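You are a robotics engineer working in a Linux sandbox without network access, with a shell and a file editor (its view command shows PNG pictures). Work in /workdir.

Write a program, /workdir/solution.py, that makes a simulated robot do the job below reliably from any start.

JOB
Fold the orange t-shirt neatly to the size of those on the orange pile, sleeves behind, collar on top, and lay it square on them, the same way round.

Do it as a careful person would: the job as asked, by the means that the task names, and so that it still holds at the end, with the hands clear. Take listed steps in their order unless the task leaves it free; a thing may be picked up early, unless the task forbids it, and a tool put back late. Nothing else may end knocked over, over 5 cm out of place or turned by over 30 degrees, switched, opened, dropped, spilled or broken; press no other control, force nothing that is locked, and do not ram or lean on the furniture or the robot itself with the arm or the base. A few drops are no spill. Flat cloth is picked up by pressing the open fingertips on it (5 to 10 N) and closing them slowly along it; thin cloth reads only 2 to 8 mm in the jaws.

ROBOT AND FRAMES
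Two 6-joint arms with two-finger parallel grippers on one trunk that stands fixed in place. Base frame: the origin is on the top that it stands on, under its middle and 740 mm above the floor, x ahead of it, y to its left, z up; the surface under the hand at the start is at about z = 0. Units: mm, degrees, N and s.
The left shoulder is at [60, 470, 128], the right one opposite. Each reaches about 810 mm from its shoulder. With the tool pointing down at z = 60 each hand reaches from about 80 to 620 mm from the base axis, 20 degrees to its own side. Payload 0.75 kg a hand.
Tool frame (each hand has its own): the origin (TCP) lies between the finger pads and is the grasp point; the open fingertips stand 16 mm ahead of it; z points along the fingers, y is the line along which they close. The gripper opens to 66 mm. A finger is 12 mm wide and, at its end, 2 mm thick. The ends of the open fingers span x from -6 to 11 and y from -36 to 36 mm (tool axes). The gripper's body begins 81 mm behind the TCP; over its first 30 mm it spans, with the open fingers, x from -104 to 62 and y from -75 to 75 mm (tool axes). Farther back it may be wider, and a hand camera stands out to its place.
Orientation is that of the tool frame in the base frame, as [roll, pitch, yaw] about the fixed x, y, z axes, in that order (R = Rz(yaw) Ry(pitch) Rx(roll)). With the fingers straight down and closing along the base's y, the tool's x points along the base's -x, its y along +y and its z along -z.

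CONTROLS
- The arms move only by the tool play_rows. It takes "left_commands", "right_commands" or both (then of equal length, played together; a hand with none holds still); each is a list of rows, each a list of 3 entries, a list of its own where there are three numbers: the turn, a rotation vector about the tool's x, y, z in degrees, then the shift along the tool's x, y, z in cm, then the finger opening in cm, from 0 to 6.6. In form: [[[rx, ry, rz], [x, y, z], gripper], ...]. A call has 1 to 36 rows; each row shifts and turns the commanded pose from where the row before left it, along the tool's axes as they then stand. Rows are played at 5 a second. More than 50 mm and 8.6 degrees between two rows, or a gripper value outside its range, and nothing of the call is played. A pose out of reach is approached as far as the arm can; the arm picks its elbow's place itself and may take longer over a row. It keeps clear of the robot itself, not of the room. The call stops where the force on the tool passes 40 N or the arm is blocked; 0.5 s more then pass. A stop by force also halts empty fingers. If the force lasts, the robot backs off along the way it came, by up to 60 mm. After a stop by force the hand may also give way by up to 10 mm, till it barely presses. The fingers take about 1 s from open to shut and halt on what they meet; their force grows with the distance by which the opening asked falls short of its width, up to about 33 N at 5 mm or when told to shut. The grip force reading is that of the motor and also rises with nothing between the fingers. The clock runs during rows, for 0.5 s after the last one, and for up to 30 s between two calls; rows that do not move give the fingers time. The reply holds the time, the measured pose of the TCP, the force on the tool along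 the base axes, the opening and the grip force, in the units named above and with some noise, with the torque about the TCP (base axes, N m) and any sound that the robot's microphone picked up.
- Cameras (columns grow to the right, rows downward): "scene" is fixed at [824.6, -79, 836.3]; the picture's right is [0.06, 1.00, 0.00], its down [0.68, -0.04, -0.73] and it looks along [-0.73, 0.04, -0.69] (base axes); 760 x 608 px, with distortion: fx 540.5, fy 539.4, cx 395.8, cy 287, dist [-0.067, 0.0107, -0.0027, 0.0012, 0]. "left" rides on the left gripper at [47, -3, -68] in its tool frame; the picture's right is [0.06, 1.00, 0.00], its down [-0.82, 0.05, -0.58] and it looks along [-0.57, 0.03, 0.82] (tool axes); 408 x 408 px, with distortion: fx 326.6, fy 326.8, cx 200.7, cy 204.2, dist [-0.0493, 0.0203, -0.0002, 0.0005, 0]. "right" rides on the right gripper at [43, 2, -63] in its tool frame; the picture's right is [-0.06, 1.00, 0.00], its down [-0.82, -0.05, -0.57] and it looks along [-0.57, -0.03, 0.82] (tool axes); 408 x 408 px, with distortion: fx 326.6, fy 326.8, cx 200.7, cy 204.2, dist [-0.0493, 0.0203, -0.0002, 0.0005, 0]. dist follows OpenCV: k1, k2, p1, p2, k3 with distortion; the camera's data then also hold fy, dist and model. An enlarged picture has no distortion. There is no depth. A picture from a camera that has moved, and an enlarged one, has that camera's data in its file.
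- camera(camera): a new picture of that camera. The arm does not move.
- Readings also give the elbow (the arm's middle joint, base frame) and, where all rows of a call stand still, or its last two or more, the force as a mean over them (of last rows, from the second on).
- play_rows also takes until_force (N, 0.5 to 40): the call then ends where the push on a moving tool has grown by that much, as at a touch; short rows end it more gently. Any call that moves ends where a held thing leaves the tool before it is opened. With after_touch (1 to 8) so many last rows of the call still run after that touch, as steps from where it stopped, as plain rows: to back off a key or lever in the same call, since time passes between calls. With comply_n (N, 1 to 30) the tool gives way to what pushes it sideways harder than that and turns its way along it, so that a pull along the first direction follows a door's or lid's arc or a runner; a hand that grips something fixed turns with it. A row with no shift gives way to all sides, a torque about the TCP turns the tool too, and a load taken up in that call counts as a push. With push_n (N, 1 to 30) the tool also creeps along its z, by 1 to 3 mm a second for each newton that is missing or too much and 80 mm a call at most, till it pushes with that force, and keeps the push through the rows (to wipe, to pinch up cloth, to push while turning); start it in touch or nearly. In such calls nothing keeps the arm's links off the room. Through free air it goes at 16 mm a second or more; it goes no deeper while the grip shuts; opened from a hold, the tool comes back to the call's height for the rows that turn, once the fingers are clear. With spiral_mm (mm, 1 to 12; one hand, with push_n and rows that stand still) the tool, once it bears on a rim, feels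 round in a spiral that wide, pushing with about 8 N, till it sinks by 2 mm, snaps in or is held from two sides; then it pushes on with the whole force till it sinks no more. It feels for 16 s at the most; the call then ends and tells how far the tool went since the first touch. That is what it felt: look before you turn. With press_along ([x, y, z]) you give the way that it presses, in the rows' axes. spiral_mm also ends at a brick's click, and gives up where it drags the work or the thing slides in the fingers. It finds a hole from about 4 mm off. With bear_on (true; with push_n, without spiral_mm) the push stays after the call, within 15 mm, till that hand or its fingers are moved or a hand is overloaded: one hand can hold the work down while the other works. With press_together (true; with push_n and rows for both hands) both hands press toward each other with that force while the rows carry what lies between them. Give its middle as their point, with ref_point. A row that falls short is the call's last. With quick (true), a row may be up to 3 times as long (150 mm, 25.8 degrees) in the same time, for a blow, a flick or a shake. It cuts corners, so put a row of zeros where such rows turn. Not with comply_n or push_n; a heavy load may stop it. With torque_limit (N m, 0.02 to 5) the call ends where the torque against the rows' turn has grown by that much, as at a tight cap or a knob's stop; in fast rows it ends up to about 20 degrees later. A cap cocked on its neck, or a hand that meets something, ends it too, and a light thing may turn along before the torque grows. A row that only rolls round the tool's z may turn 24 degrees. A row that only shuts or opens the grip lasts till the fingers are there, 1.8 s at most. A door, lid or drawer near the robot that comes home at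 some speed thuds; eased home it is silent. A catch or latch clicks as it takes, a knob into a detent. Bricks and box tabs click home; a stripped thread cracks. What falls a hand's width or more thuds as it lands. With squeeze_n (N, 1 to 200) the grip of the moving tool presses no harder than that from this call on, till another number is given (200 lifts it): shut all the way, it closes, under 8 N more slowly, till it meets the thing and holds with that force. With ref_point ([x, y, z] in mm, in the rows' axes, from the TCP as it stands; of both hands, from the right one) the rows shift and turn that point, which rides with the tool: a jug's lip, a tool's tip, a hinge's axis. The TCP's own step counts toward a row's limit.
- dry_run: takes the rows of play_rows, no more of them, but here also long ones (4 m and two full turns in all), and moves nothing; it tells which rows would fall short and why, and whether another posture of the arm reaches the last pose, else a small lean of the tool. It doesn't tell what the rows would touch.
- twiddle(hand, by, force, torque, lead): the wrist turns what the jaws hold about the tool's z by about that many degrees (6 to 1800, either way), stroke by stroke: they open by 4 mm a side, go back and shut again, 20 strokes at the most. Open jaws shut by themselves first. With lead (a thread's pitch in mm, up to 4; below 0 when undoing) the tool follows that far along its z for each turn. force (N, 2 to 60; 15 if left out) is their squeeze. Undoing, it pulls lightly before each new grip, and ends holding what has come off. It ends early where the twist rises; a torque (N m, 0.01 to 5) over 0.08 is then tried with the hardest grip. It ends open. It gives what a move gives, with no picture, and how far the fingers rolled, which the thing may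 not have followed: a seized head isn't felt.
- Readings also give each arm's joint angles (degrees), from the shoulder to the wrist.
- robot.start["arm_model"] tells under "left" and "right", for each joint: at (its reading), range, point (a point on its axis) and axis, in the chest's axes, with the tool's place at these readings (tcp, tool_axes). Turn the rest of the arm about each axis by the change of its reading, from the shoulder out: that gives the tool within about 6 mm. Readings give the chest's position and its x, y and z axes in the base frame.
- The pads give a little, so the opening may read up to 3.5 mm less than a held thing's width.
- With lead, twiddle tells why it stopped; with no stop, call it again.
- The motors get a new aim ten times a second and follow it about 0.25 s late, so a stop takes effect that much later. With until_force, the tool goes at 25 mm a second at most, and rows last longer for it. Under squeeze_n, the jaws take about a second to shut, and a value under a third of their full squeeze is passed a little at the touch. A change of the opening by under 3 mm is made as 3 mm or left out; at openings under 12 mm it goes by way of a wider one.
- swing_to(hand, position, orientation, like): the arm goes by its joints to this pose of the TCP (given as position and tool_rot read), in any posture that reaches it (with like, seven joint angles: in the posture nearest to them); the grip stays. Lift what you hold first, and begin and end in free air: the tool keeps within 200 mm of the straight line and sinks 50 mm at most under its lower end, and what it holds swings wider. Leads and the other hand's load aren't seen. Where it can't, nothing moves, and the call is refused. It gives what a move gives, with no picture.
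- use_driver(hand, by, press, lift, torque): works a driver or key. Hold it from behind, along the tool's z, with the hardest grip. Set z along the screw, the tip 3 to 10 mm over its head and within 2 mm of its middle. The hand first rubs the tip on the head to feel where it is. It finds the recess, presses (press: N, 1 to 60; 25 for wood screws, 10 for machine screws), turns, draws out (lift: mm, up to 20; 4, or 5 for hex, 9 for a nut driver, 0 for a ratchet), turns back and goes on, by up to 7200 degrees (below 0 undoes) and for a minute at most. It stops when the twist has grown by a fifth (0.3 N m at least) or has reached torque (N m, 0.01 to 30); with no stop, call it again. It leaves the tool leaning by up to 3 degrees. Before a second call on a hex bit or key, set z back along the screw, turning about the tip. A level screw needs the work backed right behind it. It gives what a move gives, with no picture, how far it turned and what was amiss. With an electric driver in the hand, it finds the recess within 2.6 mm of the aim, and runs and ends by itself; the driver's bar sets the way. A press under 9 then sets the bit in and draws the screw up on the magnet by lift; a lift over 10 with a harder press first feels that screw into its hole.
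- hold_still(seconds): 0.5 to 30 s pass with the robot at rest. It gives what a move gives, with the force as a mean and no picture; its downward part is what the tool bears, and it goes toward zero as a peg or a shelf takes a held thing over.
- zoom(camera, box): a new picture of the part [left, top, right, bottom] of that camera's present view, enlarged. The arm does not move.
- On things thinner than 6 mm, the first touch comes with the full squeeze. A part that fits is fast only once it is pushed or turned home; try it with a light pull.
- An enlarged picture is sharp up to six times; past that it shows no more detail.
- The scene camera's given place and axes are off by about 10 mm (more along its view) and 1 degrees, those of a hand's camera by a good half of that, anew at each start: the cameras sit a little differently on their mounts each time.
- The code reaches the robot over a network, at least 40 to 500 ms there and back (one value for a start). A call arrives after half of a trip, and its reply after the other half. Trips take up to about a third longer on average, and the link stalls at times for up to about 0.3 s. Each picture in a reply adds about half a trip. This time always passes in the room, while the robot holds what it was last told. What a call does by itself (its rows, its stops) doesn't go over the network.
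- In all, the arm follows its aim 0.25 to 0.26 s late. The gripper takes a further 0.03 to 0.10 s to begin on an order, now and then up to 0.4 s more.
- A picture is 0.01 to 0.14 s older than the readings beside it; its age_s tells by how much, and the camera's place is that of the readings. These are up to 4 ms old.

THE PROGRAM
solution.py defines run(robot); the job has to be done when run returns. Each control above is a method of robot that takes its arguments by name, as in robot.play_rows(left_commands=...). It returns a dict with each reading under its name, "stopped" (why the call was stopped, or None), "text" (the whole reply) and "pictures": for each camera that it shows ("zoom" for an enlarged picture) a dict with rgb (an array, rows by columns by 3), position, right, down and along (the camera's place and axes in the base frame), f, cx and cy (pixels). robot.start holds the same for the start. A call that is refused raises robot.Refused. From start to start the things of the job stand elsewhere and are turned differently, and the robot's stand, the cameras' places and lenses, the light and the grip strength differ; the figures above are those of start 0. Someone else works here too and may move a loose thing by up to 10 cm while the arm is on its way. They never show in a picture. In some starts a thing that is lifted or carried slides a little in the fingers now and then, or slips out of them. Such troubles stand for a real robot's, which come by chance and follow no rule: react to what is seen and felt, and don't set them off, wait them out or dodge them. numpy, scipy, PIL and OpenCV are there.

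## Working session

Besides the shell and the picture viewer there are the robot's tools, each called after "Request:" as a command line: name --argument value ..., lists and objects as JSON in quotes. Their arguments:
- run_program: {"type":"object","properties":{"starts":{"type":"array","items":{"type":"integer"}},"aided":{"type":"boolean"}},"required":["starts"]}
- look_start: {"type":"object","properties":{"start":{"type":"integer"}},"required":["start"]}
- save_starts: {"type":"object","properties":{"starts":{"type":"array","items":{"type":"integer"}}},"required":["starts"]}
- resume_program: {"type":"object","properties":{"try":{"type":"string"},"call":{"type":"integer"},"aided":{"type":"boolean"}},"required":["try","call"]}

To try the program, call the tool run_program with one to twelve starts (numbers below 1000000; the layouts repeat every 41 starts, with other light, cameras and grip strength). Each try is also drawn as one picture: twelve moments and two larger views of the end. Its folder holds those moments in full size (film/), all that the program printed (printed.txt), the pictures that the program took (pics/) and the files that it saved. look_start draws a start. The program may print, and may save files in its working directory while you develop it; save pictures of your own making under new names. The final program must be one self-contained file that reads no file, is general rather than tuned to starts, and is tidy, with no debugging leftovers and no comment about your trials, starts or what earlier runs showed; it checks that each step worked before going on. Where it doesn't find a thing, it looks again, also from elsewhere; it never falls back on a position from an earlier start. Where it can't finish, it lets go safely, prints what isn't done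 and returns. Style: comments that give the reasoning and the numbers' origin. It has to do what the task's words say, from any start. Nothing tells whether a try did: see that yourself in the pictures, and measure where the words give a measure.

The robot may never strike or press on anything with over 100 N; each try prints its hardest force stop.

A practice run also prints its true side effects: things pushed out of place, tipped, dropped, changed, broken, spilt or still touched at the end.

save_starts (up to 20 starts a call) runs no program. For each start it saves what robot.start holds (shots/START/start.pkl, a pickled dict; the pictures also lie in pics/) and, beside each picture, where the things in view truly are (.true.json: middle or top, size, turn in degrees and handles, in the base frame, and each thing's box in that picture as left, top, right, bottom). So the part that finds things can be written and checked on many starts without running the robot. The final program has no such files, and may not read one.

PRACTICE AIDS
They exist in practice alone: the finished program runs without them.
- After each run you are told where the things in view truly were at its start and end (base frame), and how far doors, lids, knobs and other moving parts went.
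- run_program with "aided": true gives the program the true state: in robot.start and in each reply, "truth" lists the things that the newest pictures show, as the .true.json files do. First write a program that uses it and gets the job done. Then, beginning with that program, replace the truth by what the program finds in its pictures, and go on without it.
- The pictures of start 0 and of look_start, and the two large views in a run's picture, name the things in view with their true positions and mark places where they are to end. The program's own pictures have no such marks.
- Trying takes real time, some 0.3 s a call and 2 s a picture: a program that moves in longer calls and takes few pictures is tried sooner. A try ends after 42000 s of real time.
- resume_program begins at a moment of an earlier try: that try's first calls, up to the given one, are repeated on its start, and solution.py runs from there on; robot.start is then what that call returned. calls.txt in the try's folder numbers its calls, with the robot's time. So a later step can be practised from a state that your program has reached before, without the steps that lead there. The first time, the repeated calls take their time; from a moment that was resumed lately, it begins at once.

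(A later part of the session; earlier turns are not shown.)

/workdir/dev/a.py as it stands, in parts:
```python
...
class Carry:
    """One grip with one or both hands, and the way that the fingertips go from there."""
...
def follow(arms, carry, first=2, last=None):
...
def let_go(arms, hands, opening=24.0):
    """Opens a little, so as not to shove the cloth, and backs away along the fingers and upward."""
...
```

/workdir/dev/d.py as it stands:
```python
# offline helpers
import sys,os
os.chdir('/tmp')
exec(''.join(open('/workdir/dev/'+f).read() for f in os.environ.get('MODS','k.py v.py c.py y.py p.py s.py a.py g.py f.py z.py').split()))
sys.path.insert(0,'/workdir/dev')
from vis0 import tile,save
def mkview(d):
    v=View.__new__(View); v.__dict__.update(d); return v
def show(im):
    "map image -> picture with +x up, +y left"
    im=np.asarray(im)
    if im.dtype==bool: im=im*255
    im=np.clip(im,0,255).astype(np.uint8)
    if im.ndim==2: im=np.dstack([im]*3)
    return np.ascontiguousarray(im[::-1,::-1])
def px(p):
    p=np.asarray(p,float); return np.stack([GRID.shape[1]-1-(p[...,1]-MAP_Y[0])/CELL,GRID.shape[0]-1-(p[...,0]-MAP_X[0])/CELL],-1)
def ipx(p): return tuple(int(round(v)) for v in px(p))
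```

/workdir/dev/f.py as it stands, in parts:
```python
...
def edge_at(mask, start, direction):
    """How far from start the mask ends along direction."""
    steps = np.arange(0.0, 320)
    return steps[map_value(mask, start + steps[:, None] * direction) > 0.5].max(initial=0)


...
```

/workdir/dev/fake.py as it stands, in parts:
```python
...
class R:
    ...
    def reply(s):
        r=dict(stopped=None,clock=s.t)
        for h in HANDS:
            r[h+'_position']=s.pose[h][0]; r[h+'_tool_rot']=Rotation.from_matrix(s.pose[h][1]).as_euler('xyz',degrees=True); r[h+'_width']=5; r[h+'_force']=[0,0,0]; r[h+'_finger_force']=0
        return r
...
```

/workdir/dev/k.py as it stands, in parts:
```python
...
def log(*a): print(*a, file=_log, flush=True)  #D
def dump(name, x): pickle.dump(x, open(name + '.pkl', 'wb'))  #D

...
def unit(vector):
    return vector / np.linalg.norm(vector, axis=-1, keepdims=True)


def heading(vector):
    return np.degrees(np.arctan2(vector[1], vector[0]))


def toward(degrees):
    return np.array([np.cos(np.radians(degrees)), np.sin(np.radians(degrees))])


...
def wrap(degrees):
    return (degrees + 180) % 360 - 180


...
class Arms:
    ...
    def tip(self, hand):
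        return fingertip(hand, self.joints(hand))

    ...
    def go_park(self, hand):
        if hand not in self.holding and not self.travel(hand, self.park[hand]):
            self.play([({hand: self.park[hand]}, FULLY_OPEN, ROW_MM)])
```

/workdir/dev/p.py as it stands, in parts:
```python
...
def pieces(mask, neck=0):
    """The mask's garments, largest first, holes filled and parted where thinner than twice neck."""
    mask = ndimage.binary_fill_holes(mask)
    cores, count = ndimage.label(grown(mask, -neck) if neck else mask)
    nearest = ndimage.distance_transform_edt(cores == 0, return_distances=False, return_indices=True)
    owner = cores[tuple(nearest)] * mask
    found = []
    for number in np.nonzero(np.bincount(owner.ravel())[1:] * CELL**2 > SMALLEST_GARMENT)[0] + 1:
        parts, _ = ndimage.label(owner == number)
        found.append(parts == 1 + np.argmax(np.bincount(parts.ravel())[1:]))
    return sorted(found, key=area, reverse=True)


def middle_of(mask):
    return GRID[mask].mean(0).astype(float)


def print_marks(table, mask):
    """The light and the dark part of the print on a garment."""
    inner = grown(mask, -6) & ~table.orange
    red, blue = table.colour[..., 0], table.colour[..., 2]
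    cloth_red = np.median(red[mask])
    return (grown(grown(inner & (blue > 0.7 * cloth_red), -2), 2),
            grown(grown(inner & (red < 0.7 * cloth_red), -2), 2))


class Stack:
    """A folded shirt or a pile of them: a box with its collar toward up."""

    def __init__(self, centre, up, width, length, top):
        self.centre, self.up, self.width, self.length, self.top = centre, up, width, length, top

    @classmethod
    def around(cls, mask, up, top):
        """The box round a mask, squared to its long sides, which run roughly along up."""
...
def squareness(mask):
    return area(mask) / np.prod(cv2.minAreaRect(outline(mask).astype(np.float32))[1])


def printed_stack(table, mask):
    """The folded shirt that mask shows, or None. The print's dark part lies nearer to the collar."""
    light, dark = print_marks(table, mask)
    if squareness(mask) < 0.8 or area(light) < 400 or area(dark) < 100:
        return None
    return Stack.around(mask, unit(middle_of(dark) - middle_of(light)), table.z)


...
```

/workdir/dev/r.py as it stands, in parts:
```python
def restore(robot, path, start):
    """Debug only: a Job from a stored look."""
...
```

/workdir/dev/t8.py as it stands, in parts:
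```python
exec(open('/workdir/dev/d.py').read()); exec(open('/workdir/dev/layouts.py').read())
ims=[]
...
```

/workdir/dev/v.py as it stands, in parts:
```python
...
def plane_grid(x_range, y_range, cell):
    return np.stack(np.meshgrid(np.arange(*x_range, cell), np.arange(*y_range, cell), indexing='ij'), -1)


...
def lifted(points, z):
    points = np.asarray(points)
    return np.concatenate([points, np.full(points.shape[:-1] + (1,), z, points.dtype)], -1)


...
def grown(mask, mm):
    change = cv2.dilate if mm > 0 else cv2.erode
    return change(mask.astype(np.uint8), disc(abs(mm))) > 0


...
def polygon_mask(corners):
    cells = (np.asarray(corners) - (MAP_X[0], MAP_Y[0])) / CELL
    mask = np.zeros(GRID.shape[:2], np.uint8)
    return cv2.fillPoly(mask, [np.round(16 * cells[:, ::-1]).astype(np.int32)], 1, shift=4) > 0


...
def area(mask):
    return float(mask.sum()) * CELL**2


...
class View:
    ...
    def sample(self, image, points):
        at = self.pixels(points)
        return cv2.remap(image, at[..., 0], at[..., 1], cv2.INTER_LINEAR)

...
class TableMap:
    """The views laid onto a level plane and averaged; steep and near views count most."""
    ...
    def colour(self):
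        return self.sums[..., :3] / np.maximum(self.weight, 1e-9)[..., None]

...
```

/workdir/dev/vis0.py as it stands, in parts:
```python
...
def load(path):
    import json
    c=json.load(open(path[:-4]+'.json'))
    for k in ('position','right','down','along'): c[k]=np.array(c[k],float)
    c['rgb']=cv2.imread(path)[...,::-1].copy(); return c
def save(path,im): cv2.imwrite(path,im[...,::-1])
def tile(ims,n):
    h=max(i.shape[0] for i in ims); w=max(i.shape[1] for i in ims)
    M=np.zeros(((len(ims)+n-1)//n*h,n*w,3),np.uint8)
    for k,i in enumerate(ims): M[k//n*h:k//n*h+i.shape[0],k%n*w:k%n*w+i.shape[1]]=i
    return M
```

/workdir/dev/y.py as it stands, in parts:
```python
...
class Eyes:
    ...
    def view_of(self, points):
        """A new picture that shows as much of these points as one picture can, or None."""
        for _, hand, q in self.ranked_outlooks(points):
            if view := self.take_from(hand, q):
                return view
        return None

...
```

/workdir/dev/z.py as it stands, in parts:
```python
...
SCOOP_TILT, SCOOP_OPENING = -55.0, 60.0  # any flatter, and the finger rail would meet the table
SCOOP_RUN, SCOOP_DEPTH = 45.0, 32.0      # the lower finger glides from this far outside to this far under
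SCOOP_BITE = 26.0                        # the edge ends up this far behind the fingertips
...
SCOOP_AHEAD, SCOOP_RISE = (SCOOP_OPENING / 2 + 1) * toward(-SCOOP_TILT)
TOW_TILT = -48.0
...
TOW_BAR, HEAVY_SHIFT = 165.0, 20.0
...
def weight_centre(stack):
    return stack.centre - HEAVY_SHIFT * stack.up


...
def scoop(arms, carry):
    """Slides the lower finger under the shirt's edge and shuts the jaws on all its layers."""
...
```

View /tmp/a.png

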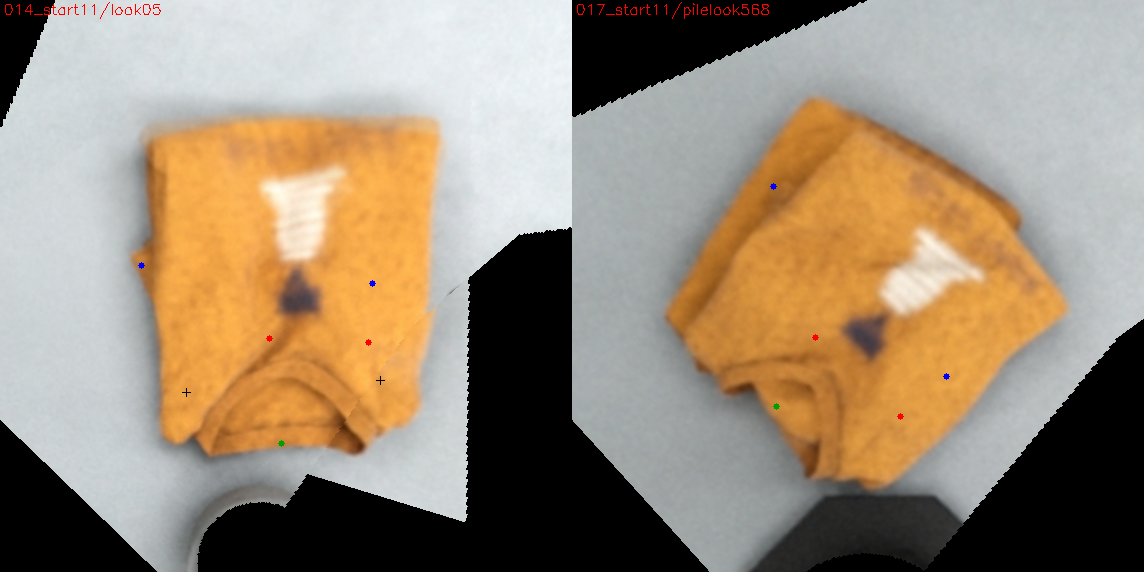

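```bash
cd /workdir/dev; python - <<'E'
s=open('p.py').read()
old=s[s.index('def print_marks'):s.index('class Stack')]
new='''def largest(mask):
    parts, _ = ndimage.label(mask)
    return parts == 1 + np.argmax(np.bincount(parts.ravel(), minlength=2)[1:])


def print_marks(table, mask):
    """The light and the dark part of the print on a garment."""
    inner = grown(mask, -6) & table.known & ~table.orange
    red, blue = table.colour[..., 0], table.colour[..., 2]
    cloth_red = np.median(red[mask & table.orange])
    return [largest(grown(grown(inner & part, -2), 2)) for part in (blue > 0.7 * cloth_red, red < 0.7 * cloth_red)]


def print_place(table, mask):
    """The print's middle and its direction, from the light part to the dark one, or None."""
    light, dark = print_marks(table, mask)
    if area(light) < 400 or area(dark) < 100:
        return None
    return (middle_of(light) + middle_of(dark)) / 2, unit(middle_of(dark) - middle_of(light))


'''
s=s.replace(old,new)
s=s.replace('''        parts, _ = ndimage.label(owner == number)
        found.append(parts == 1 + np.argmax(np.bincount(parts.ravel())[1:]))
''','''        found.append(largest(owner == number))
''')
s=s.replace('''    light, dark = print_marks(table, mask)
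    if squareness(mask) < 0.8 or area(light) < 400 or area(dark) < 100:
        return None
    return Stack.around(mask, unit(middle_of(dark) - middle_of(light)), table.z)
''','''    found = print_place(table, mask)
    return Stack.around(mask, found[1], table.z) if found and squareness(mask) > 0.8 else None
''')
open('p.py','w').write(s)
E
cat > e11lib.py <<'E'


def peek(job, centre, z, tag):
    ring = np.array([centre + r * toward(a) for r in (40, 110) for a in range(0, 360, 45)])
    view = job.eyes.view_of(lifted(ring, z))
    table = TableMap([view], z)
    near = polygon_mask(ring[8:])
    found = print_place(table, ndimage.binary_fill_holes(table.orange) & near)
    job.looks += 1
    dump('peek%02d' % job.looks, dict(views=[view.__dict__], centre=centre, z=z, tag=tag, truth=job.arms.reply.get('truth')))
    log('PEEK', tag, found and (found[0], heading(found[1]).round(1)), [t for t in job.arms.reply.get('truth', []) if 'neck' in t])
    return found


def scoop_rows(edge, angle):
    return [[*(edge + (step - SCOOP_AHEAD) * toward(angle)), SCOOP_RISE, angle - 90, 0, SCOOP_TILT] for step in (SCOOP_RUN, -SCOOP_DEPTH)]
E
cat > e11.py <<'E'


def run(robot):
    job, table, mask = restore(robot, '/workdir/runs/014_start11/look05.pkl', 11)
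    arms = job.arms
    table = TableMap(table.views, 15.0, pile=job.pile)
    pack = printed_stack(table, mask)
    log('ref', print_place(table, mask))
    angle = heading(pack.up) + 90
    c = weight_centre(pack); edge = c + toward(angle) * edge_at(mask, c, toward(angle))
    grip = edge - SCOOP_BITE * toward(angle)
    g1 = grip + 150 * toward(angle); pivot = g1 - TOW_BAR * toward(angle)
    rows = [[*(grip + s * toward(angle)), 36, angle - 90, 0, TOW_TILT] for s in (20, 75, 150)]
    turns = [15, 30, 45, 60, 75, 90, 75, 60, 45, 30, 15, 0]
    rows += [[*(pivot + TOW_BAR * toward(angle + a)), 36, angle + a - 90, 0, TOW_TILT] for a in turns]
    carry = Carry({'right': np.vstack([scoop_rows(edge, angle), rows])}, SCOOP_OPENING, 22.0, skews=(0,))
    log(carry.possible, carry.paths)
    scoop(arms, carry)
    first = 3
    for last in (5, 6, 9, 12, 18):
        follow(arms, carry, first, last); first = last
        r = rows[last - 4]
        peek(job, np.array(r[:2]) - 70 * toward(r[3] + 90), 22.0, 'model %.0f tip %s' % (wrap(r[3]), arms.tip('right')))
    let_go(arms, ['right'], 40.0)
    arms.go_park('right')
    peek(job, np.array(r[:2]) - 70 * toward(r[3] + 90), 15.0, 'end')
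E
cat > peeks.py <<'E'
exec(open('/workdir/dev/d.py').read())
import glob
ims=[]
for d in sys.argv[3:]:
  for f in sorted(glob.glob(f'/workdir/runs/{d}/peek*.pkl')):
    D=pickle.load(open(f,'rb')); half,cell=190,float(sys.argv[1]); P=lifted(plane_grid((-half,half),(-half,half),cell)+D['centre'],D['z'])
    v=mkview(D['views'][0]); im=show(v.sample(v.rgb,P)); cv2.putText(im,d[3:]+f[-6:-4]+' '+D['tag'][:14],(3,14),0,.5,(255,0,0),1); ims.append(im)
save('/tmp/a.png',tile(ims,int(sys.argv[2])))
E
./build.sh k.py v.py c.py y.py p.py s.py a.py g.py f.py z.py m.py r.py e11lib.py e11.py
cat > t7.py <<'E'
exec(open('/workdir/dev/fake.py').read())
D=pickle.load(open('/workdir/runs/014_start11/look05.pkl','rb'))
peek=lambda *a:0
run(R(D['commanded']))
E
rm -f /tmp/log.txt; python t7.py; cut -c1-150 /tmp/log.txt | grep -v play | head -40
```

```text
1598 ../solution.py
ref (array([206.9, -26.3]), array([-1.,  0.]))
True {'right': array([[ 44.4, -13.6, 145.3,  85.3,  36.1, -24.7],
       [ 44.4,   5.1, 150.2, 115.3,  40.6, -62.5],
       [ 56.2,  12.1, 138. , 123.3,  33.3, -59.4],
       [ 52.7,   2.9, 141.7, 101.4,  27.6, -40.1],
       [ 43.4,  -3.2, 149.8,  95.9,  33.1, -42.6],
       [ 24.1, -10.2, 157.9,  81.3,  43.5, -44.7],
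       [ 18.7,   2.9, 141.7,  64.6,  55.2, -45.2],
       [ 19.8,  14.5, 123.6,  53.2,  65.9, -44. ],
       [ 23.5,  25.8, 104. ,  45. ,  77.5, -43. ],
       [ 28.5,  37.6,  82.3,  39.2,  90.4, -42.5],
       [ 34. ,  51.4,  55.8,  35.5, 105.7, -41.7],
       [ 38.5,  55.9,  43.8,  33.8, 105.6, -46.2],
       [ 34. ,  51.4,  55.8,  35.5, 105.7, -41.7],
       [ 28.5,  37.6,  82.3,  39.2,  90.4, -42.5],
       [ 23.5,  25.8, 104. ,  45. ,  77.5, -43. ],
       [ 19.8,  14.5, 123.6,  53.2,  65.9, -44. ],
       [ 18.7,   2.9, 141.7,  64.6,  55.2, -45.2],
       [ 24.1, -10.2, 157.9,  81.3,  43.5, -44.7]])}
glide [-0. -0. -2.]
glide [-0.  -0.  -0.4]
glide [-0.  -0.  -0.1]
glide [-0. -0. -0.]
glide [ 0.  0. -0.]
glide [-0.  0. -0.]
```

Request:
resume_program --try "014_start11" --call 255 --aided true

```text
start 11: the program ran to its end; ended at 585 s after 36 calls; force stops 0; side effects: none; picture: runs/019_start11/film.png
truly, at the start (base frame, mm): orange t-shirt middle [423.0, -30.0, 28.0], its own corners (two of the hem, then the upper outer ends) [[484.0, -54.0, 2.0], [464.0, 36.0, 2.0], [437.0, 66.0, 1.0], [459.0, -116.0, 1.0]], the middle of its top edge [326.0, 0.0, 2.0], 21% lying open; folded orange t-shirt middle [316.0, 475.0, 31.0], turned 63.0 degrees; folded orange t-shirt middle [323.0, 476.0, 10.0], turned 61.0 degrees
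truly, at the end (base frame, mm): orange t-shirt middle [209.0, -197.0, 16.0], its own corners (two of the hem, then the upper outer ends) [[158.0, -264.0, 13.0], [160.0, -188.0, 11.0], [206.0, -92.0, 1.0], [200.0, -257.0, 22.0]], the middle of its top edge [84.0, -201.0, 2.0], 29% lying open
```

```bash
cd /workdir/dev; d=$(ls ../runs | tail -1); echo $d; grep -v '^ \[' ../runs/$d/log.txt | grep -v '^  play' | cut -c1-130; python peeks.py 1.0 3 $d
```

```text
019_start11
ref (array([206.9, -26.3]), array([-1.,  0.]))
True {'right': array([[ 44.4, -13.6, 145.3,  85.3,  36.1, -24.7],
       [ 44.4,   5.1, 150.2, 115.3,  40.6, -62.5],
       [ 56.2,  12.1, 138. , 123.3,  33.3, -59.4],
       [ 52.7,   2.9, 141.7, 101.4,  27.6, -40.1],
       [ 43.4,  -3.2, 149.8,  95.9,  33.1, -42.6],
       [ 24.1, -10.2, 157.9,  81.3,  43.5, -44.7],
       [ 18.7,   2.9, 141.7,  64.6,  55.2, -45.2],
       [ 19.8,  14.5, 123.6,  53.2,  65.9, -44. ],
       [ 23.5,  25.8, 104. ,  45. ,  77.5, -43. ],
       [ 28.5,  37.6,  82.3,  39.2,  90.4, -42.5],
       [ 34. ,  51.4,  55.8,  35.5, 105.7, -41.7],
       [ 38.5,  55.9,  43.8,  33.8, 105.6, -46.2],
       [ 34. ,  51.4,  55.8,  35.5, 105.7, -41.7],
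       [ 28.5,  37.6,  82.3,  39.2,  90.4, -42.5],
       [ 23.5,  25.8, 104. ,  45. ,  77.5, -43. ],
       [ 19.8,  14.5, 123.6,  53.2,  65.9, -44. ],
       [ 18.7,   2.9, 141.7,  64.6,  55.2, -45.2],
       [ 24.1, -10.2, 157.9,  81.3,  43.5, -44.7]])}
glide [0.1 2.4 0.1]
glide [-0.3  1.2 -3.5]
glide [-0.5  1.  -0.8]
glide [-0.6  0.2 -0. ]
glide [-0.4  0.8 -0.7]
glide [-1.3  0.6 -0.1]
PEEK model -180 tip [ 209.9 -164.8   35.9] None [{'name': 'orange t-shirt', 'centre': [204.0, -111.0, 19.0], 'corners': [[104.0, -
PEEK model -180 tip [ 209.5 -239.8   36.6] None [{'name': 'orange t-shirt', 'centre': [205.0, -185.0, 19.0], 'corners': [[104.0, -
PEEK model -135 tip [ 324.1 -194.9   37.5] None [{'name': 'orange t-shirt', 'centre': [280.0, -167.0, 19.0], 'corners': [[139.0, -
PEEK model -90 tip [372.8 -78.2  37.5] None [{'name': 'orange t-shirt', 'centre': [321.0, -91.0, 19.0], 'corners': [[242.0, -211.0
PEEK model -180 tip [ 211.8 -241.7   37.5] None [{'name': 'orange t-shirt', 'centre': [207.0, -195.0, 19.0], 'corners': [[88.0, -1
PEEK end (array([ 213.2, -201.3]), np.float64(179.8)) [{'name': 'orange t-shirt', 'centre': [209.0, -197.0, 16.0], 'corners': [[89
```

View /tmp/a.png

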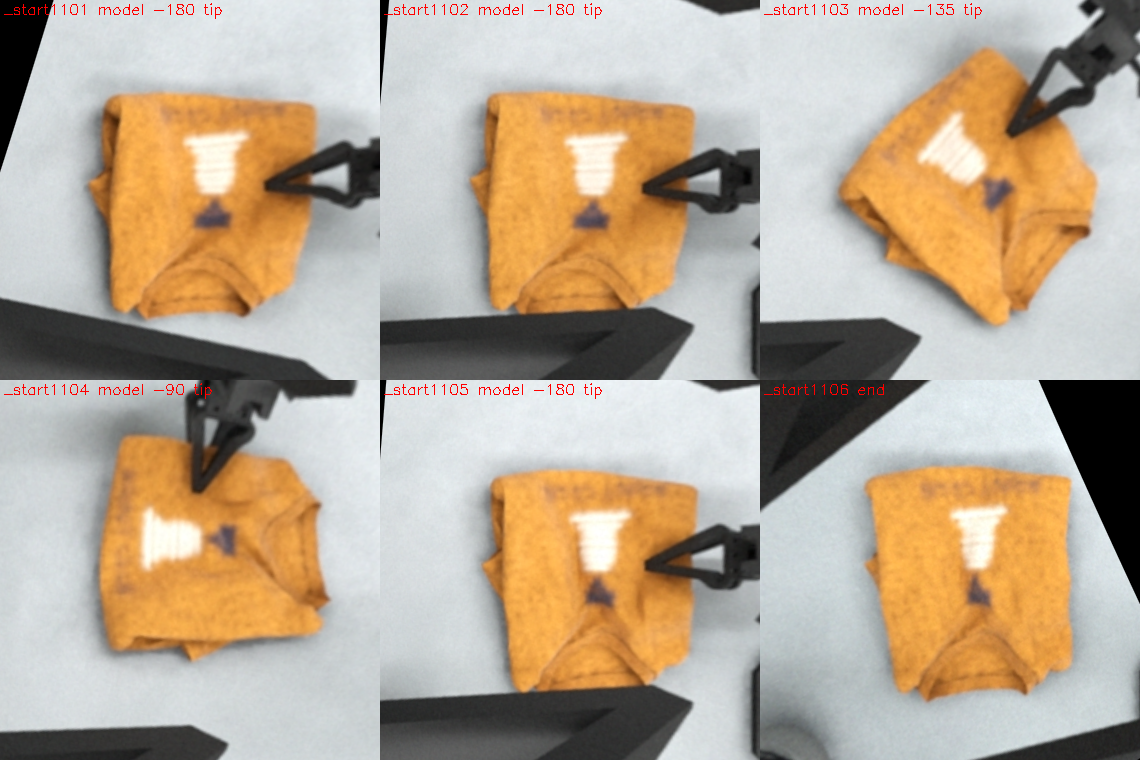

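```bash
cd /workdir/dev
python - <<'E'
import cv2,numpy as np
from vis0 import tile,save
ims=[]
for s in (8,14,22,30,24,20):
    im=cv2.imread(f'/workdir/shots/{s}/pics/000_scene.png')[:,:,::-1]
    im=cv2.resize(im,None,fx=.65,fy=.65,interpolation=cv2.INTER_AREA).copy(); cv2.putText(im,str(s),(3,14),0,.5,(255,0,0),1); ims.append(im)
save('/tmp/a.png',tile(ims,3))
E
```

```text
(no output)
```

View /tmp/a.png

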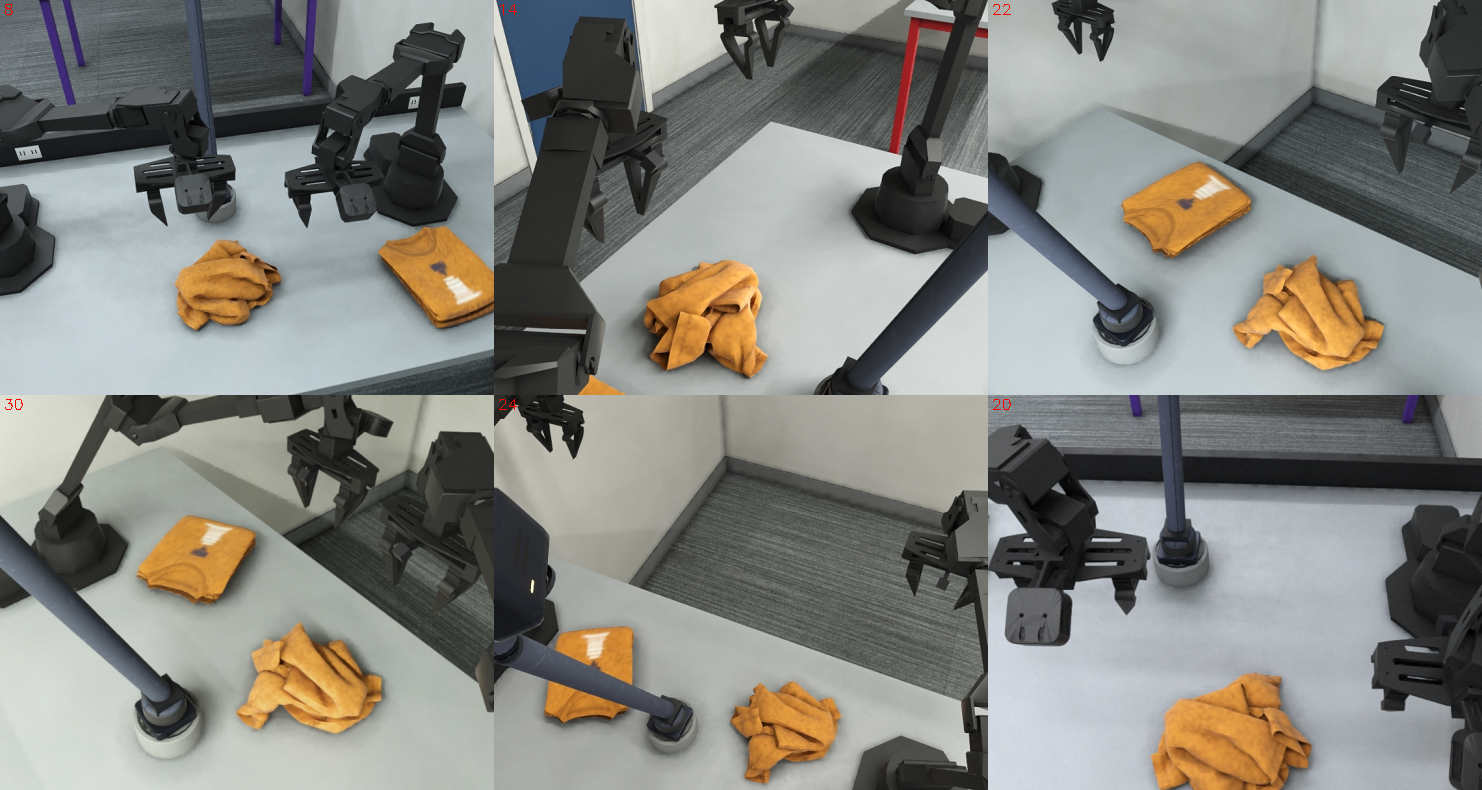

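```bash
cd /workdir/dev; sed -n '55,95p' e8.py; grep -v '^  play' ../runs/014_start11/log.txt | grep -v '^ ' | cut -c1-210 | head -40; python big.py 1.25 290 3 013_start11:1 014_start11:1,2,3,4,5
```

```text
    table = TableMap(z=55.0)
    near = polygon_mask(job.pile.corners(40))
    job.eyes.fill(table, lambda t: near, 3)
    dump('pilelook%.0f' % job.arms.reply['clock'], dict(views=[v.__dict__ for v in table.views], pile=job.pile.__dict__, truth=job.arms.reply.get('truth')))
    log('PILE LOOK', job.arms.reply.get('truth'))


def run(robot):
    job, table, mask = restore(robot, '/workdir/runs/013_start11/look01.pkl', 11)
    lie = track(flat_lie(mask), mask, (1, -1))
    for side in (1, -1):
        for x, line in ((320, 96), (25, 78)):
            out = side * left_of(lie.up)
            spine = lie.unfolded(np.array([x, 0.0]))
            reach = edge_at(mask, spine, out)
            log('side', side, x, reach)
            if reach > line + 20:
                way = fold_way(spine + reach * out, -out, reach - line, 25, 36)
                table, mask = go(job, best_carry([way], opening=36.0, pace=22.0), mask) or (table, mask)
                lie = track(lie, mask, (-1,) if side == 1 else ())
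    ways = []
    for side in (1, -1):
        foot = lie.unfolded(np.array([189.0, side * 68]))
        reach = edge_at(mask, foot, lie.up)
        ways.append(fold_way(foot + reach * lie.up, -lie.up, reach, 38, 44, land=22, end_tilt=-40, radius=12))
    for w, o in zip(ways, ways[::-1]): w[:, 4] = 32 * np.sign(toward(w[0, 3]) @ (o[0, :2] - w[0, :2]))
    table, mask = go(job, best_carry(ways, opening=44.0, pace=30.0, surface=2.0), mask) or (table, mask)
    pack = Stack.around(mask, -lie.up, 30); pile = job.pile
    log('pack', pack.__dict__)
    out, last = -left_of(pack.up), -left_of(pile.up)
    edge = pack.centre + edge_at(mask, pack.centre, out) * out
    grip = edge - 18 * out; first = heading(out) - 90; final = first + wrap(heading(last) - heading(out))
    at = lambda s: pile.centre + s * last
    way = smooth([[*grip, 0, first, 0, 0], [*(grip + 10 * out), 40, first, 0, -20], [*at(-230), 60, final, 0, -40], [*at(-130), 110, final, 0, -40],
                  [*at(30), 100, final, 0, -45], [*at(pile.width / 2 - 22), pile.top + 28, final, 0, -45]], 60)
    carry = best_carry([way], opening=52.0, surface=5.0, pace=24.0)
    if carry:
        job.perform(carry)
        job.arms.go_park('left'); job.arms.go_park('right')
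        pile_look(job)
    else: log('NO CARRY')
track [337.3 -20.8   1.3]
side 1 320 200.0
CARRY 0.47342075651576576 {'left': (array([ 435.6,  173.9,    0. , -178.7,    0. ,    0. ]), array([ 439.3,    7. ,   14. , -178.7,    0. ,  -50. ]))}
pinched [('left', array([432.6, 168.2,   6.4]), array([435.6, 173.9,   0. ]), 2.6)]
LOOK 1 2 area 115376.0 t 393.1 [{'name': 'orange t-shirt', 'centre': [336.0, -40.0, 6.0], 'corners': [[116.0, -183.0, 6.0], [473.0, -210.0, 9.0], [521.0, 75.0, 5.0], [134.0, 130.0, 6.0]], 'top_z': 32.0, 'own_co
track [327.1 -18.7   3.2]
side 1 25 153.0
CARRY 0.11414375941797553 {'left': (array([ 126.8,  115.9,    0. , -176.8,    0. ,    0. ]), array([ 132.9,    7.2,   14. , -176.8,    0. ,  -50. ]))}
pinched [('left', array([128.4, 112.3,   3.7]), array([126.8, 115.9,  -0. ]), 2.9)]
LOOK 2 2 area 110724.0 t 423.6 [{'name': 'orange t-shirt', 'centre': [335.0, -43.0, 6.0], 'corners': [[108.0, 39.0, 4.0], [110.0, -177.0, 5.0], [471.0, -210.0, 10.0], [521.0, 75.0, 5.0]], 'top_z': 32.0, 'own_co
track [327.6 -18.    0.8]
side -1 320 191.0
CARRY 0.24082721276144262 {'right': (array([ 432.8, -201. ,    0. ,    0.8,    0. ,    0. ]), array([430.7, -52.2,  14. ,   0.8,   0. , -50. ]))}
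pinched [('right', array([ 430.9, -195. ,    7.5]), array([ 432.8, -201. ,   -0. ]), 3.8)]
LOOK 3 2 area 87148.0 t 455.2 [{'name': 'orange t-shirt', 'centre': [338.0, -27.0, 9.0], 'corners': [[108.0, 39.0, 5.0], [142.0, -189.0, 5.0], [520.0, -106.0, 3.0], [524.0, 68.0, 5.0]], 'top_z': 41.0, 'own_corn
track [325.7 -11.3  -0.9]
side -1 25 145.0
CARRY 0.0644475910076521 {'right': (array([ 131. , -146.6,    0. ,   -0.9,    0. ,    0. ]), array([132.5, -53.7,  14. ,  -0.9,   0. , -50. ]))}
pinched [('right', array([ 131.3, -145.3,    3.7]), array([ 131. , -146.6,    0. ]), 3.8)]
LOOK 4 1 area 76368.0 t 486.2 [{'name': 'orange t-shirt', 'centre': [338.0, -22.0, 9.0], 'corners': [[107.0, 29.0, 5.0], [121.0, -90.0, 13.0], [520.0, -106.0, 3.0], [524.0, 68.0, 5.0]], 'top_z': 42.0, 'own_corn
track [325.3 -17.8  -0.4]
CARRY 0.1338441705450779 {'left': (array([518.3,  48.3,   0. ,  89.6, -32. ,   0. ]), array([112. ,  51.1,  22. ,  89.6, -32. , -40. ])), 'right': (array([508.4, -87.6,   0. ,  89.6,  32. ,   0. ]), array([120.
pinched [('left', array([513.4,  43.3,  11. ]), array([518.3,  48.3,   0. ]), 3.2), ('right', array([506.4, -82. ,  11.3]), array([508.4, -87.6,  -0. ]), 4.3)]
LOOK 5 2 area 43172.0 t 529.4 [{'name': 'orange t-shirt', 'centre': [201.0, -19.0, 16.0], 'corners': [[92.0, -101.0, 3.0], [291.0, -117.0, 30.0], [291.0, 75.0, 16.0], [84.0, 64.0, 16.0]], 'top_z': 45.0, 'own_co
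pack {'centre': array([187. , -19.3]), 'up': array([-1., -0.]), 'width': np.float64(210.40025367338995), 'length': np.float64(233.64347171025017), 'top': 30}
CARRY 0.3303610676118694 {'left': (array([186.7,  60.7,   0. ,   0.3,   0. ,   0. ]), array([346. , 536.2,  63. , -25.9,   0. , -45. ]))}
pinched [('left', array([187.1,  57.9,  10.5]), array([186.7,  60.7,   0. ]), 5.8)]
PILE LOOK [{'name': 'orange t-shirt', 'centre': [306.0, 407.0, 40.0], 'corners': [[253.0, 550.0, 62.0], [248.0, 248.0, 9.0], [381.0, 310.0, 23.0], [349.0, 558.0, 76.0]], 'top_z': 86.0, 'own_corners': [[263.0, 2
```

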